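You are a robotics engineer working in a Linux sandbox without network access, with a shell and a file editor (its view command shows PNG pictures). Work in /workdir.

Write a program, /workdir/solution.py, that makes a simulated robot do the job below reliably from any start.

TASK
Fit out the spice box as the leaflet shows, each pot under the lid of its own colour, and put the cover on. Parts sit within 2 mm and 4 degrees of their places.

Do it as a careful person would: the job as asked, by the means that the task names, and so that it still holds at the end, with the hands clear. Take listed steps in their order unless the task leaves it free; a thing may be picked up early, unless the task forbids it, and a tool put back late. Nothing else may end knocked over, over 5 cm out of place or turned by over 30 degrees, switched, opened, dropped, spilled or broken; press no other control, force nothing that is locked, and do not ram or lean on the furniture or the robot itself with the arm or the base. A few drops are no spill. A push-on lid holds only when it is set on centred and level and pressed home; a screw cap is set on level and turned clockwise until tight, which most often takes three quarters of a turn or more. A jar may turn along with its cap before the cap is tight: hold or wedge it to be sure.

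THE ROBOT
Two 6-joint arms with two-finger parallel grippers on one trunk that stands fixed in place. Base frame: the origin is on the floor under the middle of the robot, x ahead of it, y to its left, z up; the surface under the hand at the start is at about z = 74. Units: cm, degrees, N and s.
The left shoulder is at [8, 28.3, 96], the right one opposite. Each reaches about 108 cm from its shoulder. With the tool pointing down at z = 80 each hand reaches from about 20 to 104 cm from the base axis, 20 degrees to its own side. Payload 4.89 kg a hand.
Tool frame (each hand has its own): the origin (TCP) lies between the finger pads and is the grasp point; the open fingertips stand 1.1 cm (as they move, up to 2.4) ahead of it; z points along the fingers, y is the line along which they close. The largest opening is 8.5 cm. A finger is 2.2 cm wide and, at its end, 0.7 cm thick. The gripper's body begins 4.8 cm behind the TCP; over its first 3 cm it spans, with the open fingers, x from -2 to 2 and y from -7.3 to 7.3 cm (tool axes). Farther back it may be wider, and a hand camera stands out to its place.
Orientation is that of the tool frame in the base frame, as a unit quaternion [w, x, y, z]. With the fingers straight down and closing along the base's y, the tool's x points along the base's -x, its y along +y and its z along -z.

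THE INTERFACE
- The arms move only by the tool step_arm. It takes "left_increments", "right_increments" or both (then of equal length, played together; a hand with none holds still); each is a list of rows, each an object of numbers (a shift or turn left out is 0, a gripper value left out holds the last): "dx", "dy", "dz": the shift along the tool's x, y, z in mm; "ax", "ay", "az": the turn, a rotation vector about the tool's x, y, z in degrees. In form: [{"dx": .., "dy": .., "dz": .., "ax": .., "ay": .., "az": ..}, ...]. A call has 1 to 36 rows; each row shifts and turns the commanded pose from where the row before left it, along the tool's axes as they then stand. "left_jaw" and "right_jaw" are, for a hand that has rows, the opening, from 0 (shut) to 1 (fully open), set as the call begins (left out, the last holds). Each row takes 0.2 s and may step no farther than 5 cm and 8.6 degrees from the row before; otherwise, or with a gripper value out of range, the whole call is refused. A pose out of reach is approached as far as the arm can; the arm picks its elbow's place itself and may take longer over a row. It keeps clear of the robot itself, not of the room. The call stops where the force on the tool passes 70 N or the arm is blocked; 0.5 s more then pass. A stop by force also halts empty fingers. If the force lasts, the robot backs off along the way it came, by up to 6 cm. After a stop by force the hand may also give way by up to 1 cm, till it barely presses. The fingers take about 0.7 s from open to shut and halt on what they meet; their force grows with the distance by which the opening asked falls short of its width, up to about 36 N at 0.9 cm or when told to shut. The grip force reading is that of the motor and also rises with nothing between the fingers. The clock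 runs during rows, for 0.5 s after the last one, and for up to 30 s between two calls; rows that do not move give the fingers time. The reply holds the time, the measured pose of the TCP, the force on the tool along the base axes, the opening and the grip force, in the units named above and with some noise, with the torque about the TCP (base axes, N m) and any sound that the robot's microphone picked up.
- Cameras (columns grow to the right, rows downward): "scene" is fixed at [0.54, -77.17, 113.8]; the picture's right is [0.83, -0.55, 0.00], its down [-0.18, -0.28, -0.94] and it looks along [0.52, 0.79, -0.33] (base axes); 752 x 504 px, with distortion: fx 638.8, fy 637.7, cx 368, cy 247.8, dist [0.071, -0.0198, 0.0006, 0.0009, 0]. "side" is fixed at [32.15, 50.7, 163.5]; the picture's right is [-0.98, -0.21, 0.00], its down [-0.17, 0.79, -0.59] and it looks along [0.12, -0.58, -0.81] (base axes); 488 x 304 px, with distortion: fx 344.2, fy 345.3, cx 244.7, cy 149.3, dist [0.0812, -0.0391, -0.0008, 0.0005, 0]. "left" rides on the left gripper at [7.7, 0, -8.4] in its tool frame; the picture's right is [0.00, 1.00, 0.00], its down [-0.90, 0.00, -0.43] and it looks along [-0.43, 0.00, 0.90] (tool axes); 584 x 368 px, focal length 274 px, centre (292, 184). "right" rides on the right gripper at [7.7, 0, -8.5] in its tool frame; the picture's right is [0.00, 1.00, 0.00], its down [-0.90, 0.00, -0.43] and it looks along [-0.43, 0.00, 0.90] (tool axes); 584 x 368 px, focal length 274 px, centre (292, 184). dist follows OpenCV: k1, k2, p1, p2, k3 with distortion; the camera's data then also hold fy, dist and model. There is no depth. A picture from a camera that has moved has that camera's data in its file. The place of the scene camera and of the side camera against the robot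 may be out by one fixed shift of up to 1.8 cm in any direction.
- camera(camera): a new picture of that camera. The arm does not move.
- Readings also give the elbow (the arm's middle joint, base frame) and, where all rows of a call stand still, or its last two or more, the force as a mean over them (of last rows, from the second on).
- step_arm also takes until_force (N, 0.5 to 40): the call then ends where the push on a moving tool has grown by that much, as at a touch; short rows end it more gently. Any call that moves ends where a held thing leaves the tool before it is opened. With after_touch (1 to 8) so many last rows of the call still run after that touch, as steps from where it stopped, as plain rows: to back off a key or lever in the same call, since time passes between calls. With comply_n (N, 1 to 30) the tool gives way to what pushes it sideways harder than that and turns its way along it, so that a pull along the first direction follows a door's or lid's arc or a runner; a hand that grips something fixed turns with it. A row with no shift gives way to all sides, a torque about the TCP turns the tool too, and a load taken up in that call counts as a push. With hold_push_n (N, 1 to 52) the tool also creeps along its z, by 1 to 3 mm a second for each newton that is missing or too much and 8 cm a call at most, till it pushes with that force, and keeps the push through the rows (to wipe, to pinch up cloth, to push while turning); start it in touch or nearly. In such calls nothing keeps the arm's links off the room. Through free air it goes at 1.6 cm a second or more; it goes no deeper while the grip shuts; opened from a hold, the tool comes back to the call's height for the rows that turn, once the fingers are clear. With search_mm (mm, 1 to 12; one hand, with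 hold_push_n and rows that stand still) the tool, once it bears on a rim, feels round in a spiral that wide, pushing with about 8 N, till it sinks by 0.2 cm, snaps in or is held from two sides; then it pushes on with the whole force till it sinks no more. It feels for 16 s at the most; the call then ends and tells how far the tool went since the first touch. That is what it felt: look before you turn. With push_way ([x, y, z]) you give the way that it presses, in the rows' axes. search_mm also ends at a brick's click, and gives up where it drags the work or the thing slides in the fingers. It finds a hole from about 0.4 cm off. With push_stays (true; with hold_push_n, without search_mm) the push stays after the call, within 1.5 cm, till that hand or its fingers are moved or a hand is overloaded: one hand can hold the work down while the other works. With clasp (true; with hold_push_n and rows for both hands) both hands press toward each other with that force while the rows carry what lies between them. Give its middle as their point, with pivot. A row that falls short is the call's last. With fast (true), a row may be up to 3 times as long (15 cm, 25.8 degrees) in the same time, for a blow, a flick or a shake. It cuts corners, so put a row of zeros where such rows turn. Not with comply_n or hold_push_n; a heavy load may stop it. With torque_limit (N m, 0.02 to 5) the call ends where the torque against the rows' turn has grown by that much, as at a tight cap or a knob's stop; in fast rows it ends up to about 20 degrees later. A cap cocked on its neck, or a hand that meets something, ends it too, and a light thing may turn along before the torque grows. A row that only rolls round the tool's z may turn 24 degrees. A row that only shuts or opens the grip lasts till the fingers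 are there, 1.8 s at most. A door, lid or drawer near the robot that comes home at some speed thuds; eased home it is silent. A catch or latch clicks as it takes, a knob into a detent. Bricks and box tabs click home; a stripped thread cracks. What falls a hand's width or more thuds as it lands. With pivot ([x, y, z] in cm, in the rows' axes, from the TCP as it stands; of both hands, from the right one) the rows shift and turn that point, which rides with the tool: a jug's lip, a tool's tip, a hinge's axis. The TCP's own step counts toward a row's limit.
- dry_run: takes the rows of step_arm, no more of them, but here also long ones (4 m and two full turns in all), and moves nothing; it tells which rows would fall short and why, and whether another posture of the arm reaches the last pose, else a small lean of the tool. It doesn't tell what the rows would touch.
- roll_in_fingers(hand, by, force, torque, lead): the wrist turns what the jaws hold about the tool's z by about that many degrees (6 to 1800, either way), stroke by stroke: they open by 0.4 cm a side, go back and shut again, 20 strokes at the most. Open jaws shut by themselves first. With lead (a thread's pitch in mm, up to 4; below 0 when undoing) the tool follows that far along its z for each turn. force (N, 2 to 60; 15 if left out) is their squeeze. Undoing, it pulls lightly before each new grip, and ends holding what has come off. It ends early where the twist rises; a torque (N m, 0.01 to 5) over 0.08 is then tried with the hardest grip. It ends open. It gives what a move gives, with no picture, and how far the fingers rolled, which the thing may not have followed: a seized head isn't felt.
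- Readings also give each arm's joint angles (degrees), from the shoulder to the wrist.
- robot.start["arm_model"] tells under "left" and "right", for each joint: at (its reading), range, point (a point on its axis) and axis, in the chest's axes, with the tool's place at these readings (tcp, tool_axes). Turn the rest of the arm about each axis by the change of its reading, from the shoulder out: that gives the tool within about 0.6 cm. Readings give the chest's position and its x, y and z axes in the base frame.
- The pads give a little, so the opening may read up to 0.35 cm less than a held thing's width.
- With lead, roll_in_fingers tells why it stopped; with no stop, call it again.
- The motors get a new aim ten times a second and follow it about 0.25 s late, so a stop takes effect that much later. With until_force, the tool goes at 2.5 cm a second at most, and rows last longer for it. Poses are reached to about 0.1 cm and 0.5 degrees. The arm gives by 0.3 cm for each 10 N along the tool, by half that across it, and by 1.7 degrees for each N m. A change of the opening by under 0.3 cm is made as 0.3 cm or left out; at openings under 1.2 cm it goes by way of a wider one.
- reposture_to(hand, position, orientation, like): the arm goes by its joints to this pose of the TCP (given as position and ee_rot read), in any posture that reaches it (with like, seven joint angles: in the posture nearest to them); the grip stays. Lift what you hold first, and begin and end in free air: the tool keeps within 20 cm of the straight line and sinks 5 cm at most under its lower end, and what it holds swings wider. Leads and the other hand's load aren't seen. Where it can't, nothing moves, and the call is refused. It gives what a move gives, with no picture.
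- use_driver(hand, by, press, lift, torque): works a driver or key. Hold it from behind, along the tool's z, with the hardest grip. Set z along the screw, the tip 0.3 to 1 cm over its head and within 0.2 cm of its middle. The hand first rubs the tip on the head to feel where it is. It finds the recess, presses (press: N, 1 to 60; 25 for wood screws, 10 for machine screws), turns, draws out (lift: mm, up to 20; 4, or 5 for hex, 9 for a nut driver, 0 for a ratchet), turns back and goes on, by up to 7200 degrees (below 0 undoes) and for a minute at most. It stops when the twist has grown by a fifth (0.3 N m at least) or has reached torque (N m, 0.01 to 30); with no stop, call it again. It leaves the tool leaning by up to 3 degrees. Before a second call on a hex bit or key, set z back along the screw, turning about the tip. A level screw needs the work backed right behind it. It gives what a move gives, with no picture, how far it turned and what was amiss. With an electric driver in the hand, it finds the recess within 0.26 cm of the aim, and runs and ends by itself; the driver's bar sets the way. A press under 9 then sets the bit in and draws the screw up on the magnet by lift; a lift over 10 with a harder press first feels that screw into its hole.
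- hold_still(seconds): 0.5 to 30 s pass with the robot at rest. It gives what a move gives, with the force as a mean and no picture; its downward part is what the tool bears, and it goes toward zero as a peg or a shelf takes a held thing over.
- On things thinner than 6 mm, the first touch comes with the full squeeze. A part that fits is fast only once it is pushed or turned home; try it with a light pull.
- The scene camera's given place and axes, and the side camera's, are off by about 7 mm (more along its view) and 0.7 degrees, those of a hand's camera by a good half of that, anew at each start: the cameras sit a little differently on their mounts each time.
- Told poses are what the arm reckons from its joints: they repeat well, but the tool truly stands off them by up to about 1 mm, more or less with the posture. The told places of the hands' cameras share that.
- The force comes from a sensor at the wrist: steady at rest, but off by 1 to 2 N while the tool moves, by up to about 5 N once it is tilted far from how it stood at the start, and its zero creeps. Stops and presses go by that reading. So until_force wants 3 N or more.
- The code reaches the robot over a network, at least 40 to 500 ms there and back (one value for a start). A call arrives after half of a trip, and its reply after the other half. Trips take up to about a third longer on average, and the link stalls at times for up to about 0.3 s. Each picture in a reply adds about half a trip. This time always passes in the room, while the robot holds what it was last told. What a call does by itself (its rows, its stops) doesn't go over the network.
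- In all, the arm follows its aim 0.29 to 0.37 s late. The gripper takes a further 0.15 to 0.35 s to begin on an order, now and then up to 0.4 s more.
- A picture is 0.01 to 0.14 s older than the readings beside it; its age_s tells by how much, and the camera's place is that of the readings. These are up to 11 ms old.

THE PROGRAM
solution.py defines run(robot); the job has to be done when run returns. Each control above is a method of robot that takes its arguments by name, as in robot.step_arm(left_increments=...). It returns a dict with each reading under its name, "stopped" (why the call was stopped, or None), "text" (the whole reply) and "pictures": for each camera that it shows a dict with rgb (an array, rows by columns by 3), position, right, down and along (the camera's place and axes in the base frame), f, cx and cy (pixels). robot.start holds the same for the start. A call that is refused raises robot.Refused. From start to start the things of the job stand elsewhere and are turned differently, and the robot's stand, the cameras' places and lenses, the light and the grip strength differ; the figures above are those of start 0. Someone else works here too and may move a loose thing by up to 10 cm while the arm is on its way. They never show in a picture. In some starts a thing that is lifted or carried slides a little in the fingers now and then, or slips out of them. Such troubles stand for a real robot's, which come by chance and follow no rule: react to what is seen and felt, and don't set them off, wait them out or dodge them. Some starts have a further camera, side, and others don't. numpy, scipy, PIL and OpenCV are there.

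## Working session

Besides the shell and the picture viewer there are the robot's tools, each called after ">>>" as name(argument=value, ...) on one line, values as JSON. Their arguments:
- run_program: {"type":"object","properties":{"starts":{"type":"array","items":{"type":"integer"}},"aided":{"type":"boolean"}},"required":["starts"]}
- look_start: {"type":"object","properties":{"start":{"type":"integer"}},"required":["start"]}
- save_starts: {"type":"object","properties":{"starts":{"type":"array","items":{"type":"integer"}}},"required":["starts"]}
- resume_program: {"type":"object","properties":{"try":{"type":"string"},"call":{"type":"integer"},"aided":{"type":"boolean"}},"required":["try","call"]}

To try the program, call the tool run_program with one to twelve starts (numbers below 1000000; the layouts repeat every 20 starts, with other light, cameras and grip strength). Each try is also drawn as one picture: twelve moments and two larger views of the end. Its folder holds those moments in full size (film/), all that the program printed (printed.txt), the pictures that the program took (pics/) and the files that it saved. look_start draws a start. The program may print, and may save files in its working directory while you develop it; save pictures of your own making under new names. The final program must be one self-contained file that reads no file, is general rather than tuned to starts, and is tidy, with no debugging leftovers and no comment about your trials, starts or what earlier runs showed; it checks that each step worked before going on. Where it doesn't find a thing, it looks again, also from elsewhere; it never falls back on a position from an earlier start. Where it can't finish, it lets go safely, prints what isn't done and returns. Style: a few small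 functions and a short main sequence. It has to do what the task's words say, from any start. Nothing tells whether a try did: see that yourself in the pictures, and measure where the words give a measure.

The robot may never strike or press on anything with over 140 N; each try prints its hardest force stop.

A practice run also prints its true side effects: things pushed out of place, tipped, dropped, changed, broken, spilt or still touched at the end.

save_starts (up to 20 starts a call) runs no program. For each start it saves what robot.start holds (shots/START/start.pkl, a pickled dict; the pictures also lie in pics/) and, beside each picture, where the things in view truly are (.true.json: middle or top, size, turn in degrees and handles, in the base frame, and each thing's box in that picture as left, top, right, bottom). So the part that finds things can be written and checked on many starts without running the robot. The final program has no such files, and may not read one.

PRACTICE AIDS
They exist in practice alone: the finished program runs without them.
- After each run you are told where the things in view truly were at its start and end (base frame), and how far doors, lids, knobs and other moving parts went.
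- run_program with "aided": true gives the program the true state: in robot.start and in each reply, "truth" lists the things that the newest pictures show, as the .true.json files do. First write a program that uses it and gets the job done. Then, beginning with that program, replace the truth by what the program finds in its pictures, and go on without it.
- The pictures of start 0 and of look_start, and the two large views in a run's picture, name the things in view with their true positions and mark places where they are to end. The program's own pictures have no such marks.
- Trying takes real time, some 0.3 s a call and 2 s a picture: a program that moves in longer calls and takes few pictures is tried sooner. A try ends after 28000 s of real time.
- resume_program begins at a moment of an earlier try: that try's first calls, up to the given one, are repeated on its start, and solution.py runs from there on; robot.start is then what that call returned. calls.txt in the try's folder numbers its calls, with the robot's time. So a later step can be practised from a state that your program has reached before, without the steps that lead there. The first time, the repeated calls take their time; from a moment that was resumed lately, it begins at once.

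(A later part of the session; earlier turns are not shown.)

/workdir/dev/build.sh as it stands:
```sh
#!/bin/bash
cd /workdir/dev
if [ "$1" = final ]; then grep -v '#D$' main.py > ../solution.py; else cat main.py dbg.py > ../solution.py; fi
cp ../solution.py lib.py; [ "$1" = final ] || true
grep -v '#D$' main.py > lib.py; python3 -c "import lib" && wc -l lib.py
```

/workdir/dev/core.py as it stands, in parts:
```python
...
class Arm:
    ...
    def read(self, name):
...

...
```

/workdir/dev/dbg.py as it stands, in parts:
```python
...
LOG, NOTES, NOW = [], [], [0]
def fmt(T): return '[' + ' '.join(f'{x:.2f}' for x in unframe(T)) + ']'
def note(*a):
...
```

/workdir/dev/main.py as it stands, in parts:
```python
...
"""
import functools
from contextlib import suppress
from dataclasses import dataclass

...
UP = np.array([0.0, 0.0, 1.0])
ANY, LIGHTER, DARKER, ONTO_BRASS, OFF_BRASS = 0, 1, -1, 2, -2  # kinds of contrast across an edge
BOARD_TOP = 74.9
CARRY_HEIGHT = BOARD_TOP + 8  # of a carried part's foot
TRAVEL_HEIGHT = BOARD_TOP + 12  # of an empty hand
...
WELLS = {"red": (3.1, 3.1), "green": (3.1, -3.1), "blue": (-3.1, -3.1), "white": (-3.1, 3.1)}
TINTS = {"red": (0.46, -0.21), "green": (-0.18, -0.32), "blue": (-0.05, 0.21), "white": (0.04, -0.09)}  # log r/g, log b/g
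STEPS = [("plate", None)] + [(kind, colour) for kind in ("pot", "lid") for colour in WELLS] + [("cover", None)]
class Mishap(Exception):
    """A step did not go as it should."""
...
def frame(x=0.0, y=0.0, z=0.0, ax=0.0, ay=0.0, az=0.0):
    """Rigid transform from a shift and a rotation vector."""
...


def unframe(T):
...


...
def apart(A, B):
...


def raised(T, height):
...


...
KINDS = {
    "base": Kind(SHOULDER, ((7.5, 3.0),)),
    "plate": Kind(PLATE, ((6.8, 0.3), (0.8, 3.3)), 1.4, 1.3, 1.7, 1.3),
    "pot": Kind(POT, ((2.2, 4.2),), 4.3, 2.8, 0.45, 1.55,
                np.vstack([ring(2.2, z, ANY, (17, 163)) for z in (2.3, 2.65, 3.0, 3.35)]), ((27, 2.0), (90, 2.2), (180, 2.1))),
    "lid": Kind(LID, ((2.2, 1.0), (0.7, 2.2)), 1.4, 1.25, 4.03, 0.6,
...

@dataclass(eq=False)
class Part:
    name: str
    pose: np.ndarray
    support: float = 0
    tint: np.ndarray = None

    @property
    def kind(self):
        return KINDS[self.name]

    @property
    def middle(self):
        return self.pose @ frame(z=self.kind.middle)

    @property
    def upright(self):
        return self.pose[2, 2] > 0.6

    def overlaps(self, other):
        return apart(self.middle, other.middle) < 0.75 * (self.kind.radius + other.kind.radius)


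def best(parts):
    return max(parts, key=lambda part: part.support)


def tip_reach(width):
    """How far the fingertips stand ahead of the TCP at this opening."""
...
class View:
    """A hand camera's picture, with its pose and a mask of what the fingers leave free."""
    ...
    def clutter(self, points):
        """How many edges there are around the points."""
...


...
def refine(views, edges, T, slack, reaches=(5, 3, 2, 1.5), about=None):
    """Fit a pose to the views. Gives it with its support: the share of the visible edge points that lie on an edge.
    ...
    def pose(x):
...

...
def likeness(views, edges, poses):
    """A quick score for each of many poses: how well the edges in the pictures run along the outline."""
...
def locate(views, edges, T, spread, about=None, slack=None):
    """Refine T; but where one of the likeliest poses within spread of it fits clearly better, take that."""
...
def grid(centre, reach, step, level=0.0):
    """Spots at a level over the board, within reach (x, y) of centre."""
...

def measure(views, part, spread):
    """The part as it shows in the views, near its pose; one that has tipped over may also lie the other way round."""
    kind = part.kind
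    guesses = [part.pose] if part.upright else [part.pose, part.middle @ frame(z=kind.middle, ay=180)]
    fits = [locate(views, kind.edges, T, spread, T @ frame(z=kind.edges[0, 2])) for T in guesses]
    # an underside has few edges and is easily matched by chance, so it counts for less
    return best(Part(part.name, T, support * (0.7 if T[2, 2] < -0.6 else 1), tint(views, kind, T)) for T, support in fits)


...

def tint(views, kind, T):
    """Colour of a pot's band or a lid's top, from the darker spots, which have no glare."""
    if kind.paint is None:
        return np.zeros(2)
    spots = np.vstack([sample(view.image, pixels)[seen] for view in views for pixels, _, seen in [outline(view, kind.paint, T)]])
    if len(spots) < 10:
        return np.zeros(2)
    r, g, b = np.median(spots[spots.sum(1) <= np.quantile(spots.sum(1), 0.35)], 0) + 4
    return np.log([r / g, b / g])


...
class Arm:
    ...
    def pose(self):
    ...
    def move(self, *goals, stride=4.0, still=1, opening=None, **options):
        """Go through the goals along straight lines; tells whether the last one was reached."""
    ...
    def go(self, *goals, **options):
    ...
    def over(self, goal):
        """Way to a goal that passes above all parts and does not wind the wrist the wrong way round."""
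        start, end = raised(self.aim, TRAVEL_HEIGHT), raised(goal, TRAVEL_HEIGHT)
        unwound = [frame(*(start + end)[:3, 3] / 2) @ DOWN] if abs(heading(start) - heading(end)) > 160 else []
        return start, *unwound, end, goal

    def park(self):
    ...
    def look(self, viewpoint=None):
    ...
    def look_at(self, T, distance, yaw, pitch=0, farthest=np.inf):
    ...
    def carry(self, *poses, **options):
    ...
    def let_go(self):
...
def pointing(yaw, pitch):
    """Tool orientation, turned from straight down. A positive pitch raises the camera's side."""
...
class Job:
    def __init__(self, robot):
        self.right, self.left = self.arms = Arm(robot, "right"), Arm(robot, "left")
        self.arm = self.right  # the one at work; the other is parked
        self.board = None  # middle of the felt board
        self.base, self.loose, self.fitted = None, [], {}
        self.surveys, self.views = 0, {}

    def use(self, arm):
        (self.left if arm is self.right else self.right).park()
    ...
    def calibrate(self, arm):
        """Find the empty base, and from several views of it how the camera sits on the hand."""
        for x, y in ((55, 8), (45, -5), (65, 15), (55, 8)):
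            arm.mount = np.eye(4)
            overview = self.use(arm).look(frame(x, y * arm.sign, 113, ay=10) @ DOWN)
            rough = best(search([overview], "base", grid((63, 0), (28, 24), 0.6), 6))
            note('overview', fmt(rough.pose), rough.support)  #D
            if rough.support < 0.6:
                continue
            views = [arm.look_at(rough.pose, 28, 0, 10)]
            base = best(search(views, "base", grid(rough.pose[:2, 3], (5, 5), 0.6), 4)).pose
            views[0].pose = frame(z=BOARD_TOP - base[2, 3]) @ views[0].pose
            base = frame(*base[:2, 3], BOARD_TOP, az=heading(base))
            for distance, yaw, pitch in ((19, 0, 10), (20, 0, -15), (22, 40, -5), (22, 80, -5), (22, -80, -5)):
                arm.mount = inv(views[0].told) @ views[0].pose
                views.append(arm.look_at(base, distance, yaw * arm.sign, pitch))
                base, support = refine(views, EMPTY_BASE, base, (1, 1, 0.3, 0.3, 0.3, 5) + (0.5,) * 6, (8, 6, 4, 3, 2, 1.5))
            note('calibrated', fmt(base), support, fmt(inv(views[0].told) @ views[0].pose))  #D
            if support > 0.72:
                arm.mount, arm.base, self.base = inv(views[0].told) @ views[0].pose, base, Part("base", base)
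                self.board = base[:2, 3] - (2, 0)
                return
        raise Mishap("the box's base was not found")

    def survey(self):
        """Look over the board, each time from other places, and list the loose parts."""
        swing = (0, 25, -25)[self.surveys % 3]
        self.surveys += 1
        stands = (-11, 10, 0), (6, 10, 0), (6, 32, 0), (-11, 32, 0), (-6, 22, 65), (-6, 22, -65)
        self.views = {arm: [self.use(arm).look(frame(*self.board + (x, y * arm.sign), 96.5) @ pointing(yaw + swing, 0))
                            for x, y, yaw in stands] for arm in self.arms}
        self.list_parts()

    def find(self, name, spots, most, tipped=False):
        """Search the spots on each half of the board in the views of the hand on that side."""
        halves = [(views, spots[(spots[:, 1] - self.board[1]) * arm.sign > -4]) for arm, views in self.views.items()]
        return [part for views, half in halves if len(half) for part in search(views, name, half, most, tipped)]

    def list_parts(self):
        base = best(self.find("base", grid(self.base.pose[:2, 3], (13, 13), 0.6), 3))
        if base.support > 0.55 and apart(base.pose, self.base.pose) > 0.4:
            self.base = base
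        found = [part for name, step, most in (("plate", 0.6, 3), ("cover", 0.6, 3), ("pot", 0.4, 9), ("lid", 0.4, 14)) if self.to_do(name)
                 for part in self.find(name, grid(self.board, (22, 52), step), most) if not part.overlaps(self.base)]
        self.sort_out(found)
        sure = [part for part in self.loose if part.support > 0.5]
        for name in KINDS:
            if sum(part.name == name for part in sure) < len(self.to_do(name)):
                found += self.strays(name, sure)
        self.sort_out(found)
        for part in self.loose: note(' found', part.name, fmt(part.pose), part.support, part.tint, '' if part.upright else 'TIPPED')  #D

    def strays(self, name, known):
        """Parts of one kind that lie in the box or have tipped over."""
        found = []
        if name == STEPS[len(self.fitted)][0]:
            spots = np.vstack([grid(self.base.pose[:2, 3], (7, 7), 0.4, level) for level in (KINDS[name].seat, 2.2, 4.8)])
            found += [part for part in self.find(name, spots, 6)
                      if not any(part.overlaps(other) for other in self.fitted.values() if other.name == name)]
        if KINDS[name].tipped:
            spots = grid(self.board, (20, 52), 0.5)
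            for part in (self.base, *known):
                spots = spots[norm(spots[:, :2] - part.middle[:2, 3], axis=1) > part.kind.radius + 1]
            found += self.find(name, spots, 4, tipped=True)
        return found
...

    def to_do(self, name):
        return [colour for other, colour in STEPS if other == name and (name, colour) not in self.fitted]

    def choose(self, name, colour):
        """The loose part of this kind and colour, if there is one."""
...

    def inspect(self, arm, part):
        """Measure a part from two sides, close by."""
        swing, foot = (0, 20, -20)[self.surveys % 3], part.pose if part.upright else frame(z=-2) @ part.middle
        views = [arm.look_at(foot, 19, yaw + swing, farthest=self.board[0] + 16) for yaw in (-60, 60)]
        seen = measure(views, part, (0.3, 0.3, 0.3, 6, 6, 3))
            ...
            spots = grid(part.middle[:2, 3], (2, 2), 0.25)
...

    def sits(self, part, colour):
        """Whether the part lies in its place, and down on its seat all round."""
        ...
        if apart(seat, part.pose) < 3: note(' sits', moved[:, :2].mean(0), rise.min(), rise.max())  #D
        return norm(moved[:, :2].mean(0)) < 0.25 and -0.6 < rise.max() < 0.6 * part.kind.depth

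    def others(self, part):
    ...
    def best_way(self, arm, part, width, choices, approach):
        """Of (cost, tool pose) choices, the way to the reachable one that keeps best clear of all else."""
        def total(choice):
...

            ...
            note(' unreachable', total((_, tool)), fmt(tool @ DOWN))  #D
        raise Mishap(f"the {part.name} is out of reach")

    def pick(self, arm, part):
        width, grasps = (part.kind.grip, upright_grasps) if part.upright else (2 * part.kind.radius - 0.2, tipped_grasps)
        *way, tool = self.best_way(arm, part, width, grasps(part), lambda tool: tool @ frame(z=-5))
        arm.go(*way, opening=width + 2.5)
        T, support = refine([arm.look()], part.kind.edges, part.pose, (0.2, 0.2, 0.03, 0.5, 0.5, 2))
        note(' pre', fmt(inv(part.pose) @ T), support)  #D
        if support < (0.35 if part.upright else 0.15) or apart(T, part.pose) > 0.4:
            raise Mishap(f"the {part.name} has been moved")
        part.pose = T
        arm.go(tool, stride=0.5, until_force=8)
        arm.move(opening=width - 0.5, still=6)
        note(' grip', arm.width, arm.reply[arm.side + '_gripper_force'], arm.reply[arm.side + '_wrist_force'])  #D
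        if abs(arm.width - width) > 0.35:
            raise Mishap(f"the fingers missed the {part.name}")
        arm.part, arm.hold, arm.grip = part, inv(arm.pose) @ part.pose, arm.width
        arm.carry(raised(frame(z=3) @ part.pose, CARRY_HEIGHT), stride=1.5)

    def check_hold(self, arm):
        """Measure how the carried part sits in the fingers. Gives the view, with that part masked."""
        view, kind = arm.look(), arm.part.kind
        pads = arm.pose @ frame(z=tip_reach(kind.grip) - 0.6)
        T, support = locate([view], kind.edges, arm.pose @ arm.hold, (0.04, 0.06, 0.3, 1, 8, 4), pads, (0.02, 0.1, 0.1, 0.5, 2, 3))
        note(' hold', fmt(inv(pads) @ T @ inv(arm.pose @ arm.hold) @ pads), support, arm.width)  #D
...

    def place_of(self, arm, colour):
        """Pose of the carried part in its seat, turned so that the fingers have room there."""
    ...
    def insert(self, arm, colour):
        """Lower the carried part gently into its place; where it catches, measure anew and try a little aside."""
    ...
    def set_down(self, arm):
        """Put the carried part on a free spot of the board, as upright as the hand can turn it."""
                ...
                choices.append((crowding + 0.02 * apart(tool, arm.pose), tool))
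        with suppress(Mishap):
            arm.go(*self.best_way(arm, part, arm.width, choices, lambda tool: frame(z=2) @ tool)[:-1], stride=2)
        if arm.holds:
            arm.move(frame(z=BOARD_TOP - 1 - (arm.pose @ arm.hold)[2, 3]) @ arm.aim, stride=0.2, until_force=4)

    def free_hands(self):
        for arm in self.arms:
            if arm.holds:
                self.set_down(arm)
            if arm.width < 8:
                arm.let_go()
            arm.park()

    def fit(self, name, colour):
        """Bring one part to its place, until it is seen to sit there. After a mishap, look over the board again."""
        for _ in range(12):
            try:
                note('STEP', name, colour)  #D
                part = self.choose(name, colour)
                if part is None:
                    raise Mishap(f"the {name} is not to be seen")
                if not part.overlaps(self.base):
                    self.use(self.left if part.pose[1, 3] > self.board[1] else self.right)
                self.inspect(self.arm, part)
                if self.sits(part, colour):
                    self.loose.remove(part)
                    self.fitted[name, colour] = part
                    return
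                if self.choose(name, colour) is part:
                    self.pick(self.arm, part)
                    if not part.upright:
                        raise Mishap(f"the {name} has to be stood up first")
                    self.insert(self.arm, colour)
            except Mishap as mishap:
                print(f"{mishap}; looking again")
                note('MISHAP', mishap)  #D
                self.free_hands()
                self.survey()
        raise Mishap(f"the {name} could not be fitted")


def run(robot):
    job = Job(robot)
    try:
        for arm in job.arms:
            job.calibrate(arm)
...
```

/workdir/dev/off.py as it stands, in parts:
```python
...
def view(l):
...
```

```bash
cd /workdir/dev && cp main.py main_v3.py && python3 - <<'E'
s=open('main.py').read()
def rep(a,b):
    global s
    assert s.count(a)==1,(s.count(a),a)
    s=s.replace(a,b)
def between(a,b,new):
    global s
    i=s.index(a); j=s.index(b,i)
    s=s[:i]+new+s[j:]
between("@dataclass(eq=False)\nclass Part","def best(parts)",'''@dataclass(eq=False)
class Part:
    name: str
    pose: np.ndarray
    support: float = 0
    tint: np.ndarray = None
    crossed: bool = False  # out of reach for the hand on its own side

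    @property
    def kind(self):
        return KINDS[self.name]

    @property
    def middle(self):
        return self.pose @ frame(z=self.kind.middle)

    @property
    def upright(self):
        return self.pose[2, 2] > 0.55

    def overlaps(self, other):
        return apart(self.middle, other.middle) < 0.85 * (self.kind.radius + other.kind.radius)

    def coincides(self, other):
        return self.name == other.name and norm((self.middle - other.middle)[:3, 3]) < 0.8 * self.kind.radius


''')
between("def measure(views","def tint(views",'''def lies(name, tilt=0, height=None):
    """Poses of a part's middle over a spot, at one tilt: leaning every way, and turned every way that shows."""
    kind = KINDS[name]
    turns = [0] if kind.tipped else range(-40, 50, 10)
    ways = np.linspace(0, 360, 1 + int(24 * np.sin(np.radians(tilt))), endpoint=False)
    return np.array([frame(z=height or kind.middle, az=way) @ frame(ay=tilt) @ frame(az=turn - way) for way in ways for turn in turns])


def measure(views, part, spread):
    """The part as it shows in the views, near its pose; one that has tipped over may also lie the other way round."""
    kind, fits = part.kind, []
    for guess in [part.pose] if part.upright else [part.pose, part.middle @ frame(z=kind.middle, ay=180)]:
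        T, support = locate(views, kind.edges, guess, spread, guess @ frame(z=kind.edges[0, 2]))
        fit = Part(part.name, T, support, tint(views, kind, T))
        if T[2, 2] < -0.6:  # an underside has few edges and is easily matched by chance
            fit.support *= 0.7
        if part.name == "lid" and fit.tint[1] < -0.58:  # bare brass: the mouth of a pot
            fit.support = 0
        fits.append(fit)
    return best(fits)


def search(views, name, spots, lies, most):
    """The likeliest parts of one kind that have any of these lies on any of the spots."""
    kind, found = KINDS[name], []
    lean = 16 if kind.tipped else 0.3 if name == "base" else 3
    middles = np.tile(lies, (len(spots), 1, 1))
    middles[:, :3, 3] += np.repeat(spots, len(lies), 0)
    poses = middles @ frame(z=-kind.middle)
    scores = likeness(views, kind.edges[::1 + len(kind.edges) // 70], poses)
    for _ in range(most):
        i = scores.argmax()
        scores[norm(middles[:, :3, 3] - middles[i, :3, 3], axis=1) < 1.6] = -1
        part = measure(views, Part(name, poses[i]), (0.4, 0.4, 0.5, lean, lean, 3))
        part.support *= abs(part.pose[:3, 2] @ poses[i, :3, 2]) > 0.78 and abs(part.middle[2, 3] - middles[i, 2, 3]) < 1.5
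        found.append(part)
    return found


def search_tipped(views, name, spots, most):
    """The likeliest parts that lean or have tipped over, on those of the spots that are not bare."""
    spots = spots[np.argsort(-np.max([view.clutter(spots + UP) for view in views], 0))[:1500]]
    return [part for tilt, height in KINDS[name].tipped for part in search(views, name, spots, lies(name, tilt, height), most)]


''')
rep('''best(search([overview], "base", grid((63, 0), (28, 24), 0.6), 6))''','''best(search([overview], "base", grid((63, 0), (28, 24), 0.6), lies("base"), 6))''')
rep('''best(search(views, "base", grid(rough.pose[:2, 3], (5, 5), 0.6), 4))''','''best(search(views, "base", grid(rough.pose[:2, 3], (5, 5), 0.6), lies("base"), 4))''')
rep('''        start, end = raised(self.aim, TRAVEL_HEIGHT), raised(goal, TRAVEL_HEIGHT)
''','''        start = raised(self.aim, TRAVEL_HEIGHT)
        end = raised(goal, start[2, 3] if self.holds else TRAVEL_HEIGHT)
''')
rep('''        self.surveys, self.views = 0, {}
''','''        self.surveys, self.views = 0, {}
        self.trail = None  # where the part at hand was last known to be
''')
between("    def survey(self):","    def to_do(self",'''    def survey(self):
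        """Look over the board, each time from other places, and list the loose parts."""
        swing = (0, 25, -25)[self.surveys % 3]
        self.surveys += 1
        stands = (-11, 10, 0), (6, 10, 0), (6, 32, 0), (-11, 32, 0), (-6, 22, 65), (-6, 22, -65)
        self.views = {arm: [self.use(arm).look(frame(*self.board + (x, y * arm.sign), 96.5) @ pointing(yaw + swing, 0))
                            for x, y, yaw in stands] for arm in self.arms}
        base = best(self.find(search, "base", grid(self.base.pose[:2, 3], (13, 13), 0.6), lies("base"), 3))
        if base.support > 0.55 and apart(base.pose, self.base.pose) > 0.4:
            self.base = base
        self.list_parts()
        for part in self.loose: note(' found', part.name, fmt(part.pose), part.support, part.tint, '' if part.upright else 'TIPPED')  #D

    def find(self, method, name, spots, *more):
        """Search the spots on each half of the board in the views of the hand on that side."""
        halves = [(views, spots[(spots[:, 1] - self.board[1]) * arm.sign > -4]) for arm, views in self.views.items()]
        return [part for views, half in halves if len(half) for part in method(views, name, half, *more)]

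    def list_parts(self):
        """First the parts that plainly stand there, then those that lean or lie, then one that fell on others."""
        self.loose = []
        found = [part for name, step, most in (("plate", 0.6, 3), ("cover", 0.6, 3), ("pot", 0.4, 9), ("lid", 0.4, 14)) if self.to_do(name)
                 for part in self.find(search, name, grid(self.board, (22, 52), step), lies(name), most)]
        self.admit([part for part in found if part.support > SURE], Part.overlaps)
        spots = grid(self.board, (20, 52), 0.5)
        for part in (self.base, *self.loose):
            spots = spots[norm(spots[:, :2] - part.middle[:2, 3], axis=1) > part.kind.radius + 1]
        self.admit(found + [part for name in ("pot", "lid") if self.missing(name) for part in self.find(search_tipped, name, spots, 3)],
                   Part.overlaps)
        name, _ = self.steps_left[0]
        if self.missing(name) and self.trail is not None:
            self.admit(self.hunt(name), Part.coincides)

    def hunt(self, name):
        return []

    def admit(self, found, clash):
        """Add the best finds that clash with no known part, as many as are missing; doubtful ones get a close look first."""
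        def has_room(part):
            return not any(clash(part, other) for other in self.others(part))

        for part in sorted(found, key=lambda part: -part.support):
            if part.support > 0.35 and self.missing(part.name) and has_room(part):
                if part.support > SURE or self.inspect(part) and has_room(part):
                    self.loose.append(part)

    @property
    def steps_left(self):
        return [step for step in STEPS if step not in self.fitted]

    def missing(self, name):
        return len(self.to_do(name)) - sum(part.name == name for part in self.loose)

''')
rep('''[colour for other, colour in STEPS if other == name and (name, colour) not in self.fitted]''','''[colour for other, colour in self.steps_left if other == name]''')
rep('''BOARD_TOP = 74.9
''','''SURE = 0.6  # support that needs no second look
BOARD_TOP = 74.9
''')
between("    def inspect(self","    def sits(self",'''    def close_views(self, T):
        swing = (0, 20, -20)[self.surveys % 3]
        return [self.arm.look_at(T, 19, yaw + swing, farthest=self.board[0] + 16) for yaw in (-60, 60)]

    def inspect(self, part):
        """Measure a part from two sides, close by, with the hand that is to take it. Tells whether it is there."""
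        in_box = part.overlaps(self.base)
        if part.crossed or not in_box:
            self.use(self.left if (part.pose[1, 3] > self.board[1]) != part.crossed else self.right)
        views = self.close_views(part.pose if part.upright else frame(z=-2) @ part.middle)
        seen = measure(views, part, (0.3, 0.3, 0.3, 6, 6, 3))
        if part.kind.tipped and seen.support < 0.65 and not in_box:
            spots = grid(part.middle[:2, 3], (2, 2), 0.25)
            seen = best([seen, *search(views, part.name, spots, lies(part.name), 1), *search_tipped(views, part.name, spots, 1)])
        note(' inspect', fmt(seen.pose), seen.support, 'moved', fmt(inv(part.pose) @ seen.pose), part.name, seen.tint)  #D
        part.pose = seen.pose
        if not in_box:
            part.tint = seen.tint
        return seen.support > (0.42 if in_box else 0.52)

''')
rep("-0.6 < rise.max()","-0.35 < rise.max()")
rep('''        """Of (cost, tool pose) choices, the way to the reachable one that keeps best clear of all else."""''','''        """Of (cost, tool pose) choices, the way to the reachable one that keeps best clear of all else, if any."""''')
rep('''        raise Mishap(f"the {part.name} is out of reach")
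''','''        return None
''')
between("    def pick(self","    def check_hold",'''    def pick(self, arm, part):
        """Take the part up. Tells whether this hand could reach it."""
        width, grasps = (part.kind.grip, upright_grasps) if part.upright else (2 * part.kind.radius - 0.2, tipped_grasps)
        way = self.best_way(arm, part, width, grasps(part), lambda tool: tool @ frame(z=-5))
        if way is None:
            return False
        arm.go(*way[:-1], opening=width + 2.5)
        T, support = refine([arm.look()], part.kind.edges, part.pose, (0.2, 0.2, 0.03, 0.5, 0.5, 2))
        note(' pre', fmt(inv(part.pose) @ T), support)  #D
        if support < (0.3 if part.upright else 0.15) or apart(T, part.pose) > 0.4:
            raise Mishap(f"the {part.name} has been moved")
        part.pose = T
        arm.go(way[-1], stride=0.5, until_force=8)
        arm.move(opening=width - 0.5, still=6)
        note(' grip', arm.width, arm.reply[arm.side + '_gripper_force'], arm.reply[arm.side + '_wrist_force'])  #D
        if abs(arm.width - width) > 0.35:
            raise Mishap(f"the fingers missed the {part.name}")
        arm.part, arm.hold, arm.grip = part, inv(arm.pose) @ part.pose, arm.width
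        arm.carry(raised(frame(z=3) @ part.pose, CARRY_HEIGHT + part.kind.radius * norm(part.pose[2, :2])), stride=1.5)
        return True

''')
rep('''        with suppress(Mishap):
            arm.go(*self.best_way(arm, part, arm.width, choices, lambda tool: frame(z=2) @ tool)[:-1], stride=2)
''','''        way = self.best_way(arm, part, arm.width, choices, lambda tool: frame(z=2) @ tool)
        if way:
            arm.move(*way[:-1], stride=2)
''')
i=s.index("    def free_hands(self)")
s=s[:i]+'''    def free_hands(self):
        for arm in self.arms:
            if arm.holds:
                self.set_down(arm)
            if arm.part:
                self.trail = arm.pose
            if arm.width < 8:
                arm.let_go()
            arm.park()

    def check_lids(self):
        """Before the cover hides them, see that all lids still sit on their pots."""
        views = self.close_views(self.base.pose @ frame(z=3))
        for colour in WELLS:
            lid = measure(views, self.fitted["lid", colour], (0.3, 0.3, 0.3, 6, 6, 3))
            note(' lid check', colour, lid.support, lid.tint)  #D
            if lid.support < 0.42 or not self.sits(lid, colour):
                self.trail = self.fitted.pop(("lid", colour)).pose
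        if self.to_do("lid"):
            raise Mishap("a lid has left its place")

    def advance(self, name, colour):
        """Have one go at a step. It counts as done once its part is seen to sit in its place."""
        note('STEP', name, colour)  #D
        part = self.choose(name, colour)
        if part is None:
            raise Mishap(f"the {name} is not to be seen")
        self.trail, in_box = part.middle, part.overlaps(self.base)
        if name == "cover" and not in_box:
            self.check_lids()
        if not self.inspect(part):
            raise Mishap(f"the {name} is not where it was")
        if self.sits(part, colour):
            self.loose.remove(part)
            self.fitted[name, colour] = part
        elif self.choose(name, colour) is part:
            if not self.pick(self.arm, part):
                part.crossed = not part.crossed
            elif not part.upright or name == "cover" and in_box:
                raise Mishap(f"the {name} has to be set down first")
            else:
                self.insert(self.arm, colour)

    def assemble(self):
        """Work through the steps. After a mishap, free the hands and look over the board again."""
        goes = Counter()
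        while self.steps_left:
            step = self.steps_left[0]
            goes[step] += 1
            if goes[step] > 14:
                raise Mishap(f"the {step[0]} could not be fitted")
            try:
                self.advance(*step)
            except Mishap as mishap:
                print(f"{mishap}; looking again")
                note('MISHAP', mishap)  #D
                self.free_hands()
                self.survey()


def run(robot):
    job = Job(robot)
    try:
        for arm in job.arms:
            job.calibrate(arm)
        job.survey()
        job.assemble()
        print("The spice box is fitted out and covered.")
    except (Mishap, robot.Refused) as reason:
        left = [f"{colour or ''} {name}".strip() for name, colour in job.steps_left]
        print(f"Stopped: {reason}. Not done: {', '.join(left)}.")
    with suppress(robot.Refused):
        job.free_hands()
'''
rep("import functools\n","import functools\nfrom collections import Counter\n")
open('main.py','w').write(s)
E
./build.sh
cat > drops.txt <<'E'

# practice only: let go of parts over the box or over other parts, then recover; the truth is logged
USE_TRUTH = True
ROBOT, TRUTH, DROPPED = [], {}, set()
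_look2 = Arm.look
def _lk2(self, viewpoint=None):
    if viewpoint is not None: self.move(*self.over(viewpoint), opening=8.5)
    reply = self.robot.camera(camera=self.side)
    for t in reply.get('truth', ()): TRUTH[t['name']] = t
    v = View(reply['pictures'][self.side], self.mount, self.pose, self.width)
    LOG[-1].update(side=self.side, hold=self.hold, base=self.base, part=self.part and self.part.name, truth=reply.get('truth'))
    return v
Arm.look = _lk2
_insert = Job.insert
def _ins(self, arm, colour):
    key = arm.part.name, colour
    rng = np.random.default_rng([int(abs(arm.robot.start['left_position'][0]) * 100), int(self.board[0] * 1000), STEPS.index(key)])
    if key not in DROPPED and (rng.random() < 0.6 or colour is None):
        DROPPED.add(key)
        T = raised(self.place_of(arm, colour), CARRY_HEIGHT)
        way = (T - arm.pose @ arm.hold)[:2, 3]; way /= norm(way)
        target = self.base.pose[:2, 3] + rng.uniform(-2.5, 2.5, 2) - way * rng.uniform(0, 6 if colour else 11)
        if key[0] == 'plate' and rng.random() < 0.5:
            near = min((p for p in self.loose if p.name == 'pot'), key=lambda p: norm(p.pose[:2, 3] - self.board - (0, 15)))
            target = near.pose[:2, 3] + rng.uniform(-4, 4, 2)
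        T[:2, 3] = target - way * 5
        arm.carry(T, stride=3)
        arm.move(frame(*way * 11) @ arm.aim, stride=2.2, opening=arm.width + 1.5)
        note('DROP', key, target)
        arm.grip = 9
        raise Mishap('practice drop')
    return _insert(self, arm, colour)
Job.insert = _ins
_hunt = Job.hunt
def _hn(self, name):
    fitted = [p for p in self.fitted.values()]
    ts = [t for n, t in TRUTH.items() if n.endswith(name) and not any(p.name == name and norm((p.pose @ frame(z=t['size'][2] / 2))[:3, 3] - t['centre']) < 1 for p in self.loose + fitted)]
    note('HUNT', name, dict(trail=self.trail[:3, 3].round(1).tolist(), truth=ts, known=[(p.name, unframe(p.pose).round(2).tolist()) for p in self.others(None)]))
    if not USE_TRUTH: return _hunt(self, name)
    out = []
    for t in ts:
        arm = self.use(self.left if t['centre'][1] > self.board[1] else self.right)
        views = [arm.look_at(frame(*self.trail[:2, 3], BOARD_TOP + 1), 25, yaw) for yaw in (-65, 0, 65)]
        c = frame(*t['centre']); kind = KINDS[name]
        P = np.array([c @ frame(az=w) @ frame(ay=t.get('tilt', 0)) @ frame(az=a - w) @ frame(z=-t['size'][2] / 2) for w in range(0, 360, 8) for a in ([0] if kind.tipped else range(-45, 45, 3))])
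        views = self.views[arm] + views
        sc = likeness(views, kind.edges, P)
        T, s = refine(views, kind.edges, P[sc.argmax()], (.1, .1, .1, 3, 3, 2), about=P[sc.argmax()] @ frame(z=t['size'][2] / 2))
        note('TRUE', name, fmt(T), s, sc.max(), t['name'])
        out.append(Part(name, T, 0.7, np.array(TINTS.get(t['name'].split()[0], (0, 0)))))
    return out
Job.hunt = _hn
E
cat main.py dbg.py drops.txt > ../solution.py; python3 -c "import sys; sys.path.insert(0,'..'); import solution"
```

```text
800 lib.py
```

>>> run_program(starts=[31,35,39,41], aided=true)

```text
start 31: the program ran to its end; ended at 2308 s after 878 calls; force stops 0; side effects: none; picture: runs/015_start31/film.png
truly, at the start (base frame, cm): well plate middle [59.8, 37.4, 76.5], turned 116.0 degrees; red spice pot middle [61.7, 13.7, 77.0], turned -94.0 degrees; red pot lid middle [31.6, 20.6, 76.0], turned -77.0 degrees; green spice pot middle [58.6, 21.5, 77.0], turned 59.0 degrees; green pot lid middle [43.1, -0.7, 76.0], turned 97.0 degrees; blue spice pot middle [44.1, 26.8, 77.0], turned -38.0 degrees; blue pot lid middle [29.9, -26.0, 75.8], turned -135.0 degrees; white spice pot middle [36.1, 0.1, 77.0], turned -22.0 degrees; white pot lid middle [36.6, 46.5, 76.0], turned -67.0 degrees; spice box cover middle [49.2, -15.5, 78.4], turned 16.0 degrees; spice box base middle [48.5, 10.0, 76.4], turned -90.0 degrees; blue felt board middle [46.5, 10.0, 74.4], turned -90.0 degrees; spice box leaflet middle [79.4, 11.7, 87.3], turned -90.0 degrees; brass paperweight middle [47.0, 72.5, 74.8], turned 100.0 degrees; red pill case middle [38.0, 72.5, 74.9], turned 90.0 degrees; green trinket case middle [57.0, 76.0, 74.8], turned -96.0 degrees
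truly, at the end (base frame, cm): well plate middle [48.5, 10.0, 78.2], turned 90.0 degrees; red spice pot middle [61.1, 18.5, 77.1], turned 89.0 degrees; red pot lid middle [51.5, 13.1, 80.0], turned -78.0 degrees; green spice pot middle [55.9, 22.3, 77.0], turned -38.0 degrees; green pot lid middle [51.5, 6.8, 76.4], turned 101.0 degrees; blue spice pot middle [45.4, 13.1, 77.4], turned 18.0 degrees; blue pot lid middle [29.9, -26.0, 75.8], turned -136.0 degrees; white spice pot middle [51.6, 13.1, 77.4], turned 23.0 degrees; white pot lid middle [52.5, 6.8, 78.5], turned 81.0 degrees; spice box cover middle [49.2, -15.5, 78.4], turned 16.0 degrees; brass paperweight middle [47.0, 72.5, 74.8], turned 100.0 degrees; red pill case middle [38.0, 72.5, 74.9], turned 90.0 degrees; green trinket case middle [57.0, 76.0, 74.8], turned -96.0 degrees; brown mailer right inner wall middle [43.0, 80.3, 74.1], turned to 0.0 degrees (shut 90.0, open 0.0); brown mailer right wall top middle [43.0, 83.5, 74.1], turned to 0.0 degrees (shut 90.0, open 0.0)
truly, parts that move: brown mailer right inner wall turns from 90 (shut) to 0 (open) degrees: 0 at the start, 0 to 0 on the way, 0 at the end; brown mailer right wall top turns from 90 (shut) to 0 (open) degrees: 0 at the start, 0 to 0 on the way, 0 at the end
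practice drop; looking again
practice drop; looking again
practice drop; looking again
practice drop; looking again
the pot has to be set down first; looking again
the lid is not where it was; looking again
the lid is not where it was; looking again
the lid has been moved; looking again
the lid is not where it was; looking again
the lid is not where it was; looking again
the lid is not where it was; looking again
the lid is not where it was; looking again
the lid has to be set down first; looking again
Stopped: the lid could not be fitted. Not done: green lid, blue lid, white lid, cover.

start 35: the program ran to its end; ended at 2514 s after 1298 calls; force stops 0; side effects: none; picture: runs/015_start35/film.png
truly, at the start (base frame, cm): well plate middle [75.6, 30.6, 76.5], turned 77.0 degrees; red spice pot middle [50.7, -10.8, 77.0], turned -83.0 degrees; red pot lid middle [57.8, 38.6, 75.6], turned -58.0 degrees; green spice pot middle [56.0, 6.3, 77.0], turned 166.0 degrees; green pot lid middle [79.3, -9.4, 76.0], turned -4.0 degrees; blue spice pot middle [51.8, -0.7, 77.0], turned 14.0 degrees; blue pot lid middle [50.9, -34.1, 76.0], turned -87.0 degrees; white spice pot middle [67.9, -19.4, 77.0], turned 67.0 degrees; white pot lid middle [78.6, 15.3, 76.0], turned -56.0 degrees; spice box cover middle [69.8, -35.9, 78.4], turned -85.0 degrees; spice box base middle [68.5, 0.0, 76.4], turned -90.0 degrees; blue felt board middle [66.5, 0.0, 74.4], turned -90.0 degrees
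truly, at the end (base frame, cm): well plate middle [68.6, 0.0, 78.2], turned 89.0 degrees; red spice pot middle [71.7, 3.1, 77.4], turned -38.0 degrees; red pot lid middle [71.6, 3.1, 80.0], turned -134.0 degrees; green spice pot middle [71.6, -3.1, 77.4], turned 121.0 degrees; green pot lid middle [75.6, -5.8, 77.1], turned 18.0 degrees; blue spice pot middle [65.5, -3.0, 77.4], turned 60.0 degrees; blue pot lid middle [65.5, 3.1, 80.0], turned -87.0 degrees; white spice pot middle [65.5, 3.1, 77.4], turned -98.0 degrees; white pot lid middle [71.6, -3.1, 80.0], turned -57.0 degrees; spice box cover middle [69.8, -35.9, 78.4], turned -85.0 degrees; red pill case middle [58.0, 62.5, 74.9], turned 90.0 degrees; brass paperweight middle [67.0, 62.5, 74.8], turned 100.0 degrees; brown mailer right inner wall middle [63.0, 70.3, 74.1], turned to 0.0 degrees (shut 90.0, open 0.0); brown mailer right front ear middle [54.6, 77.5, 74.1], turned to -0.0 degrees (shut 90.0, open 0.0); brown mailer right wall top middle [63.0, 73.5, 74.1], turned to 0.0 degrees (shut 90.0, open 0.0); brown mailer right outer wall middle [63.0, 76.7, 74.1], turned to -0.0 degrees (shut 90.0, open 0.0)
truly, parts that move: brown mailer right inner wall turns from 90 (shut) to 0 (open) degrees: 0 at the start, 0 to 0 on the way, 0 at the end; brown mailer right front ear turns from 90 (shut) to 0 (open) degrees: -0 at the start, -0 to -0 on the way, -0 at the end; brown mailer right wall top turns from 90 (shut) to 0 (open) degrees: 0 at the start, 0 to 0 on the way, 0 at the end; brown mailer right outer wall turns from 90 (shut) to 0 (open) degrees: -0 at the start, -0 to -0 on the way, -0 at the end
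practice drop; looking again
the plate does not go in; looking again
the plate does not go in; looking again
practice drop; looking again
the pot has to be set down first; looking again
practice drop; looking again
a lid has left its place; looking again
the fingers missed the lid; looking again
the lid is not where it was; looking again
the lid has been moved; looking again
the lid has been moved; looking again
the right hand was held up: stopped in row 3 (right hand): the force on the tool changed by as much as was asked; the commanded pose now lies on the row's line, as far along as the tool got; looking again
the lid is not where it was; looking again
the lid has been moved; looking again
the lid is not where it was; looking again
the lid is not where it was; looking again
Stopped: the lid could not be fitted. Not done: blue lid, cover.

start 39: the program ran to its end; ended at 1926 s after 724 calls; force stops 0; side effects: none; picture: runs/015_start39/film.png
truly, at the start (base frame, cm): well plate middle [62.2, 20.8, 76.5], turned 150.0 degrees; red spice pot middle [42.8, -23.7, 77.0], turned -87.0 degrees; red pot lid middle [45.6, 18.2, 76.0], turned -142.0 degrees; green spice pot middle [64.0, 7.3, 77.0], turned 90.0 degrees; green pot lid middle [39.0, -31.1, 76.0], turned 133.0 degrees; blue spice pot middle [56.6, 33.7, 76.6], turned 166.0 degrees; blue pot lid middle [67.1, -18.3, 76.0], turned -76.0 degrees; white spice pot middle [37.9, 10.4, 77.0], turned 165.0 degrees; white pot lid middle [54.5, 7.3, 76.0], turned 154.0 degrees; spice box cover middle [61.5, -37.9, 78.4], turned 78.0 degrees; spice box leaflet middle [84.5, -17.8, 87.3], turned -84.0 degrees; spice box base middle [53.5, -5.0, 76.4], turned -90.0 degrees; blue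 felt board middle [51.5, -5.0, 74.4], turned -90.0 degrees
truly, at the end (base frame, cm): well plate middle [53.5, -5.0, 78.2], turned -180.0 degrees; red spice pot middle [56.6, -1.9, 77.4], turned -43.0 degrees; red pot lid middle [46.1, 18.7, 76.0], turned -151.0 degrees; green spice pot middle [62.6, 2.7, 77.1], turned 62.0 degrees; green pot lid middle [39.0, -31.1, 76.0], turned 133.0 degrees; blue spice pot middle [49.1, 15.6, 77.1], turned -61.0 degrees; blue pot lid middle [67.1, -18.3, 76.0], turned -76.0 degrees; white spice pot middle [56.6, -8.1, 77.4], turned 121.0 degrees; white pot lid middle [54.7, 7.3, 76.0], turned 154.0 degrees; spice box cover middle [61.5, -37.9, 78.4], turned 78.0 degrees; red pill case middle [43.0, 57.5, 74.9], turned 90.0 degrees; brass paperweight middle [52.0, 57.5, 74.8], turned 100.0 degrees; brown mailer right inner wall middle [48.0, 65.3, 74.1], turned to 0.0 degrees (shut 90.0, open 0.0); brown mailer right wall top middle [48.0, 68.5, 74.1], turned to 0.0 degrees (shut 90.0, open 0.0); green trinket case middle [62.0, 61.0, 74.8], turned -96.0 degrees; brown mailer right outer wall middle [48.0, 71.7, 74.1], turned to -0.0 degrees (shut 90.0, open 0.0)
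truly, parts that move: brown mailer right inner wall turns from 90 (shut) to 0 (open) degrees: 0 at the start, 0 to 0 on the way, 0 at the end; brown mailer right wall top turns from 90 (shut) to 0 (open) degrees: 0 at the start, 0 to 0 on the way, 0 at the end; brown mailer right outer wall turns from 90 (shut) to 0 (open) degrees: -0 at the start, -0 to -0 on the way, -0 at the end; brown mailer right back ear turns from 90 (shut) to 0 (open) degrees: 0 at the start, 0 to 0 on the way, 0 at the end
ce on the tool changed by as much as was asked; the commanded pose now lies on the row's line, as far along as the tool got; looking again
the left hand was held up: stopped in row 10 (left hand): the force on the tool changed by as much as was asked; the commanded pose now lies on the row's line, as far along as the tool got; looking again
the left hand was held up: stopped in row 11 (left hand): the force on the tool changed by as much as was asked; the commanded pose now lies on the row's line, as far along as the tool got; looking again
the left hand was held up: stopped in row 10 (left hand): the force on the tool changed by as much as was asked; the commanded pose now lies on the row's line, as far along as the tool got; looking again
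the left hand was held up: stopped in row 10 (left hand): the force on the tool changed by as much as was asked; the commanded pose now lies on the row's line, as far along as the tool got; looking again
the left hand was held up: stopped in row 10 (left hand): the force on the tool changed by as much as was asked; the commanded pose now lies on the row's line, as far along as the tool got; looking again
the left hand was held up: stopped in row 10 (left hand): the force on the tool changed by as much as was asked; the commanded pose now lies on the row's line, as far along as the tool got; looking again
the left hand was held up: stopped in row 10 (left hand): the force on the tool changed by as much as was asked; the commanded pose now lies on the row's line, as far along as the tool got; looking again
the left hand was held up: stopped in row 10 (left hand): the force on the tool changed by as much as was asked; the commanded pose now lies on the row's line, as far along as the tool got; looking again
the left hand was held up: stopped in row 11 (left hand): the force on the tool changed by as much as was asked; the commanded pose now lies on the row's line, as far along as the tool got; looking again
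the left hand was held up: stopped in row 10 (left hand): the force on the tool changed by as much as was asked; the commanded pose now lies on the row's line, as far along as the tool got; looking again
the left hand was held up: stopped in row 11 (left hand): the force on the tool changed by as much as was asked; the commanded pose now lies on the row's line, as far along as the tool got; looking again
Stopped: the pot could not be fitted. Not done: blue pot, white pot, red lid, green lid, blue lid, white lid, cover.

start 41: the program ran to its end; ended at 1976 s after 840 calls; force stops 0; side effects: none; picture: runs/015_start41/film.png
truly, at the start (base frame, cm): well plate middle [68.6, 31.3, 76.5], turned 142.0 degrees; red spice pot middle [79.8, -14.2, 77.0], turned 127.0 degrees; red pot lid middle [81.5, 28.5, 76.0], turned -174.0 degrees; green spice pot middle [60.9, 16.1, 77.0], turned 80.0 degrees; green pot lid middle [63.3, -25.2, 76.0], turned -90.0 degrees; blue spice pot middle [50.9, 16.1, 77.0], turned -61.0 degrees; blue pot lid middle [57.1, -37.6, 75.8], turned 11.0 degrees; white spice pot middle [56.2, -14.0, 77.0], turned 64.0 degrees; white pot lid middle [55.1, 33.1, 76.0], turned -133.0 degrees; spice box cover middle [77.1, -30.3, 78.4], turned 28.0 degrees; spice box base middle [68.5, 0.0, 76.4], turned -90.0 degrees; blue felt board middle [66.5, 0.0, 74.4], turned -90.0 degrees; brass paperweight middle [67.0, 62.5, 74.8], turned 100.0 degrees; red pill case middle [58.0, 62.5, 74.9], turned 90.0 degrees
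truly, at the end (base frame, cm): well plate middle [68.4, 0.1, 78.2], turned 180.0 degrees; red spice pot middle [68.4, -2.8, 79.0], turned 169.0 degrees; red pot lid middle [81.5, 28.5, 76.0], turned -174.0 degrees; green spice pot middle [75.7, 12.3, 77.0], turned 64.0 degrees; green pot lid middle [63.3, -25.2, 76.0], turned -90.0 degrees; blue spice pot middle [50.9, 16.1, 77.0], turned -61.0 degrees; blue pot lid middle [57.1, -37.7, 75.8], turned 11.0 degrees; white spice pot middle [71.5, 3.2, 77.4], turned 109.0 degrees; white pot lid middle [55.1, 33.1, 76.0], turned -133.0 degrees; spice box cover middle [77.1, -30.3, 78.4], turned 28.0 degrees; red pill case middle [58.0, 62.5, 74.9], turned 90.0 degrees; brass paperweight middle [67.0, 62.5, 74.8], turned 100.0 degrees; brown mailer right inner wall middle [63.0, 70.3, 74.1], turned to 0.0 degrees (shut 90.0, open 0.0)
truly, parts that move: brown mailer right inner wall turns from 90 (shut) to 0 (open) degrees: 0 at the start, 0 to 0 on the way, 0 at the end; brown mailer right wall top turns from 90 (shut) to 0 (open) degrees: 0 at the start, 0 to 0 on the way, 0 at the end; brown mailer right outer wall turns from 90 (shut) to 0 (open) degrees: -0 at the start, -0 to -0 on the way, -0 at the end
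practice drop; looking again
practice drop; looking again
the pot is not where it was; looking again
the left hand was held up: stopped in row 7 (left hand): the held thing left the tool; the commanded pose is now the measured one; looking again
the pot has slipped; looking again
the pot has slipped; looking again
the left hand was held up: stopped in row 5 (left hand): the held thing left the tool; the commanded pose is now the measured one; looking again
the pot has slipped; looking again
the pot has slipped; looking again
the pot has slipped; looking again
the pot has slipped; looking again
the pot has slipped; looking again
the pot has slipped; looking again
the pot has slipped; looking again
the pot has slipped; looking again
the left hand was held up: stopped in row 6 (left hand): the held thing left the tool; the commanded pose is now the measured one; looking again
Stopped: the pot could not be fitted. Not done: green pot, blue pot, white pot, red lid, green lid, blue lid, white lid, cover.
```

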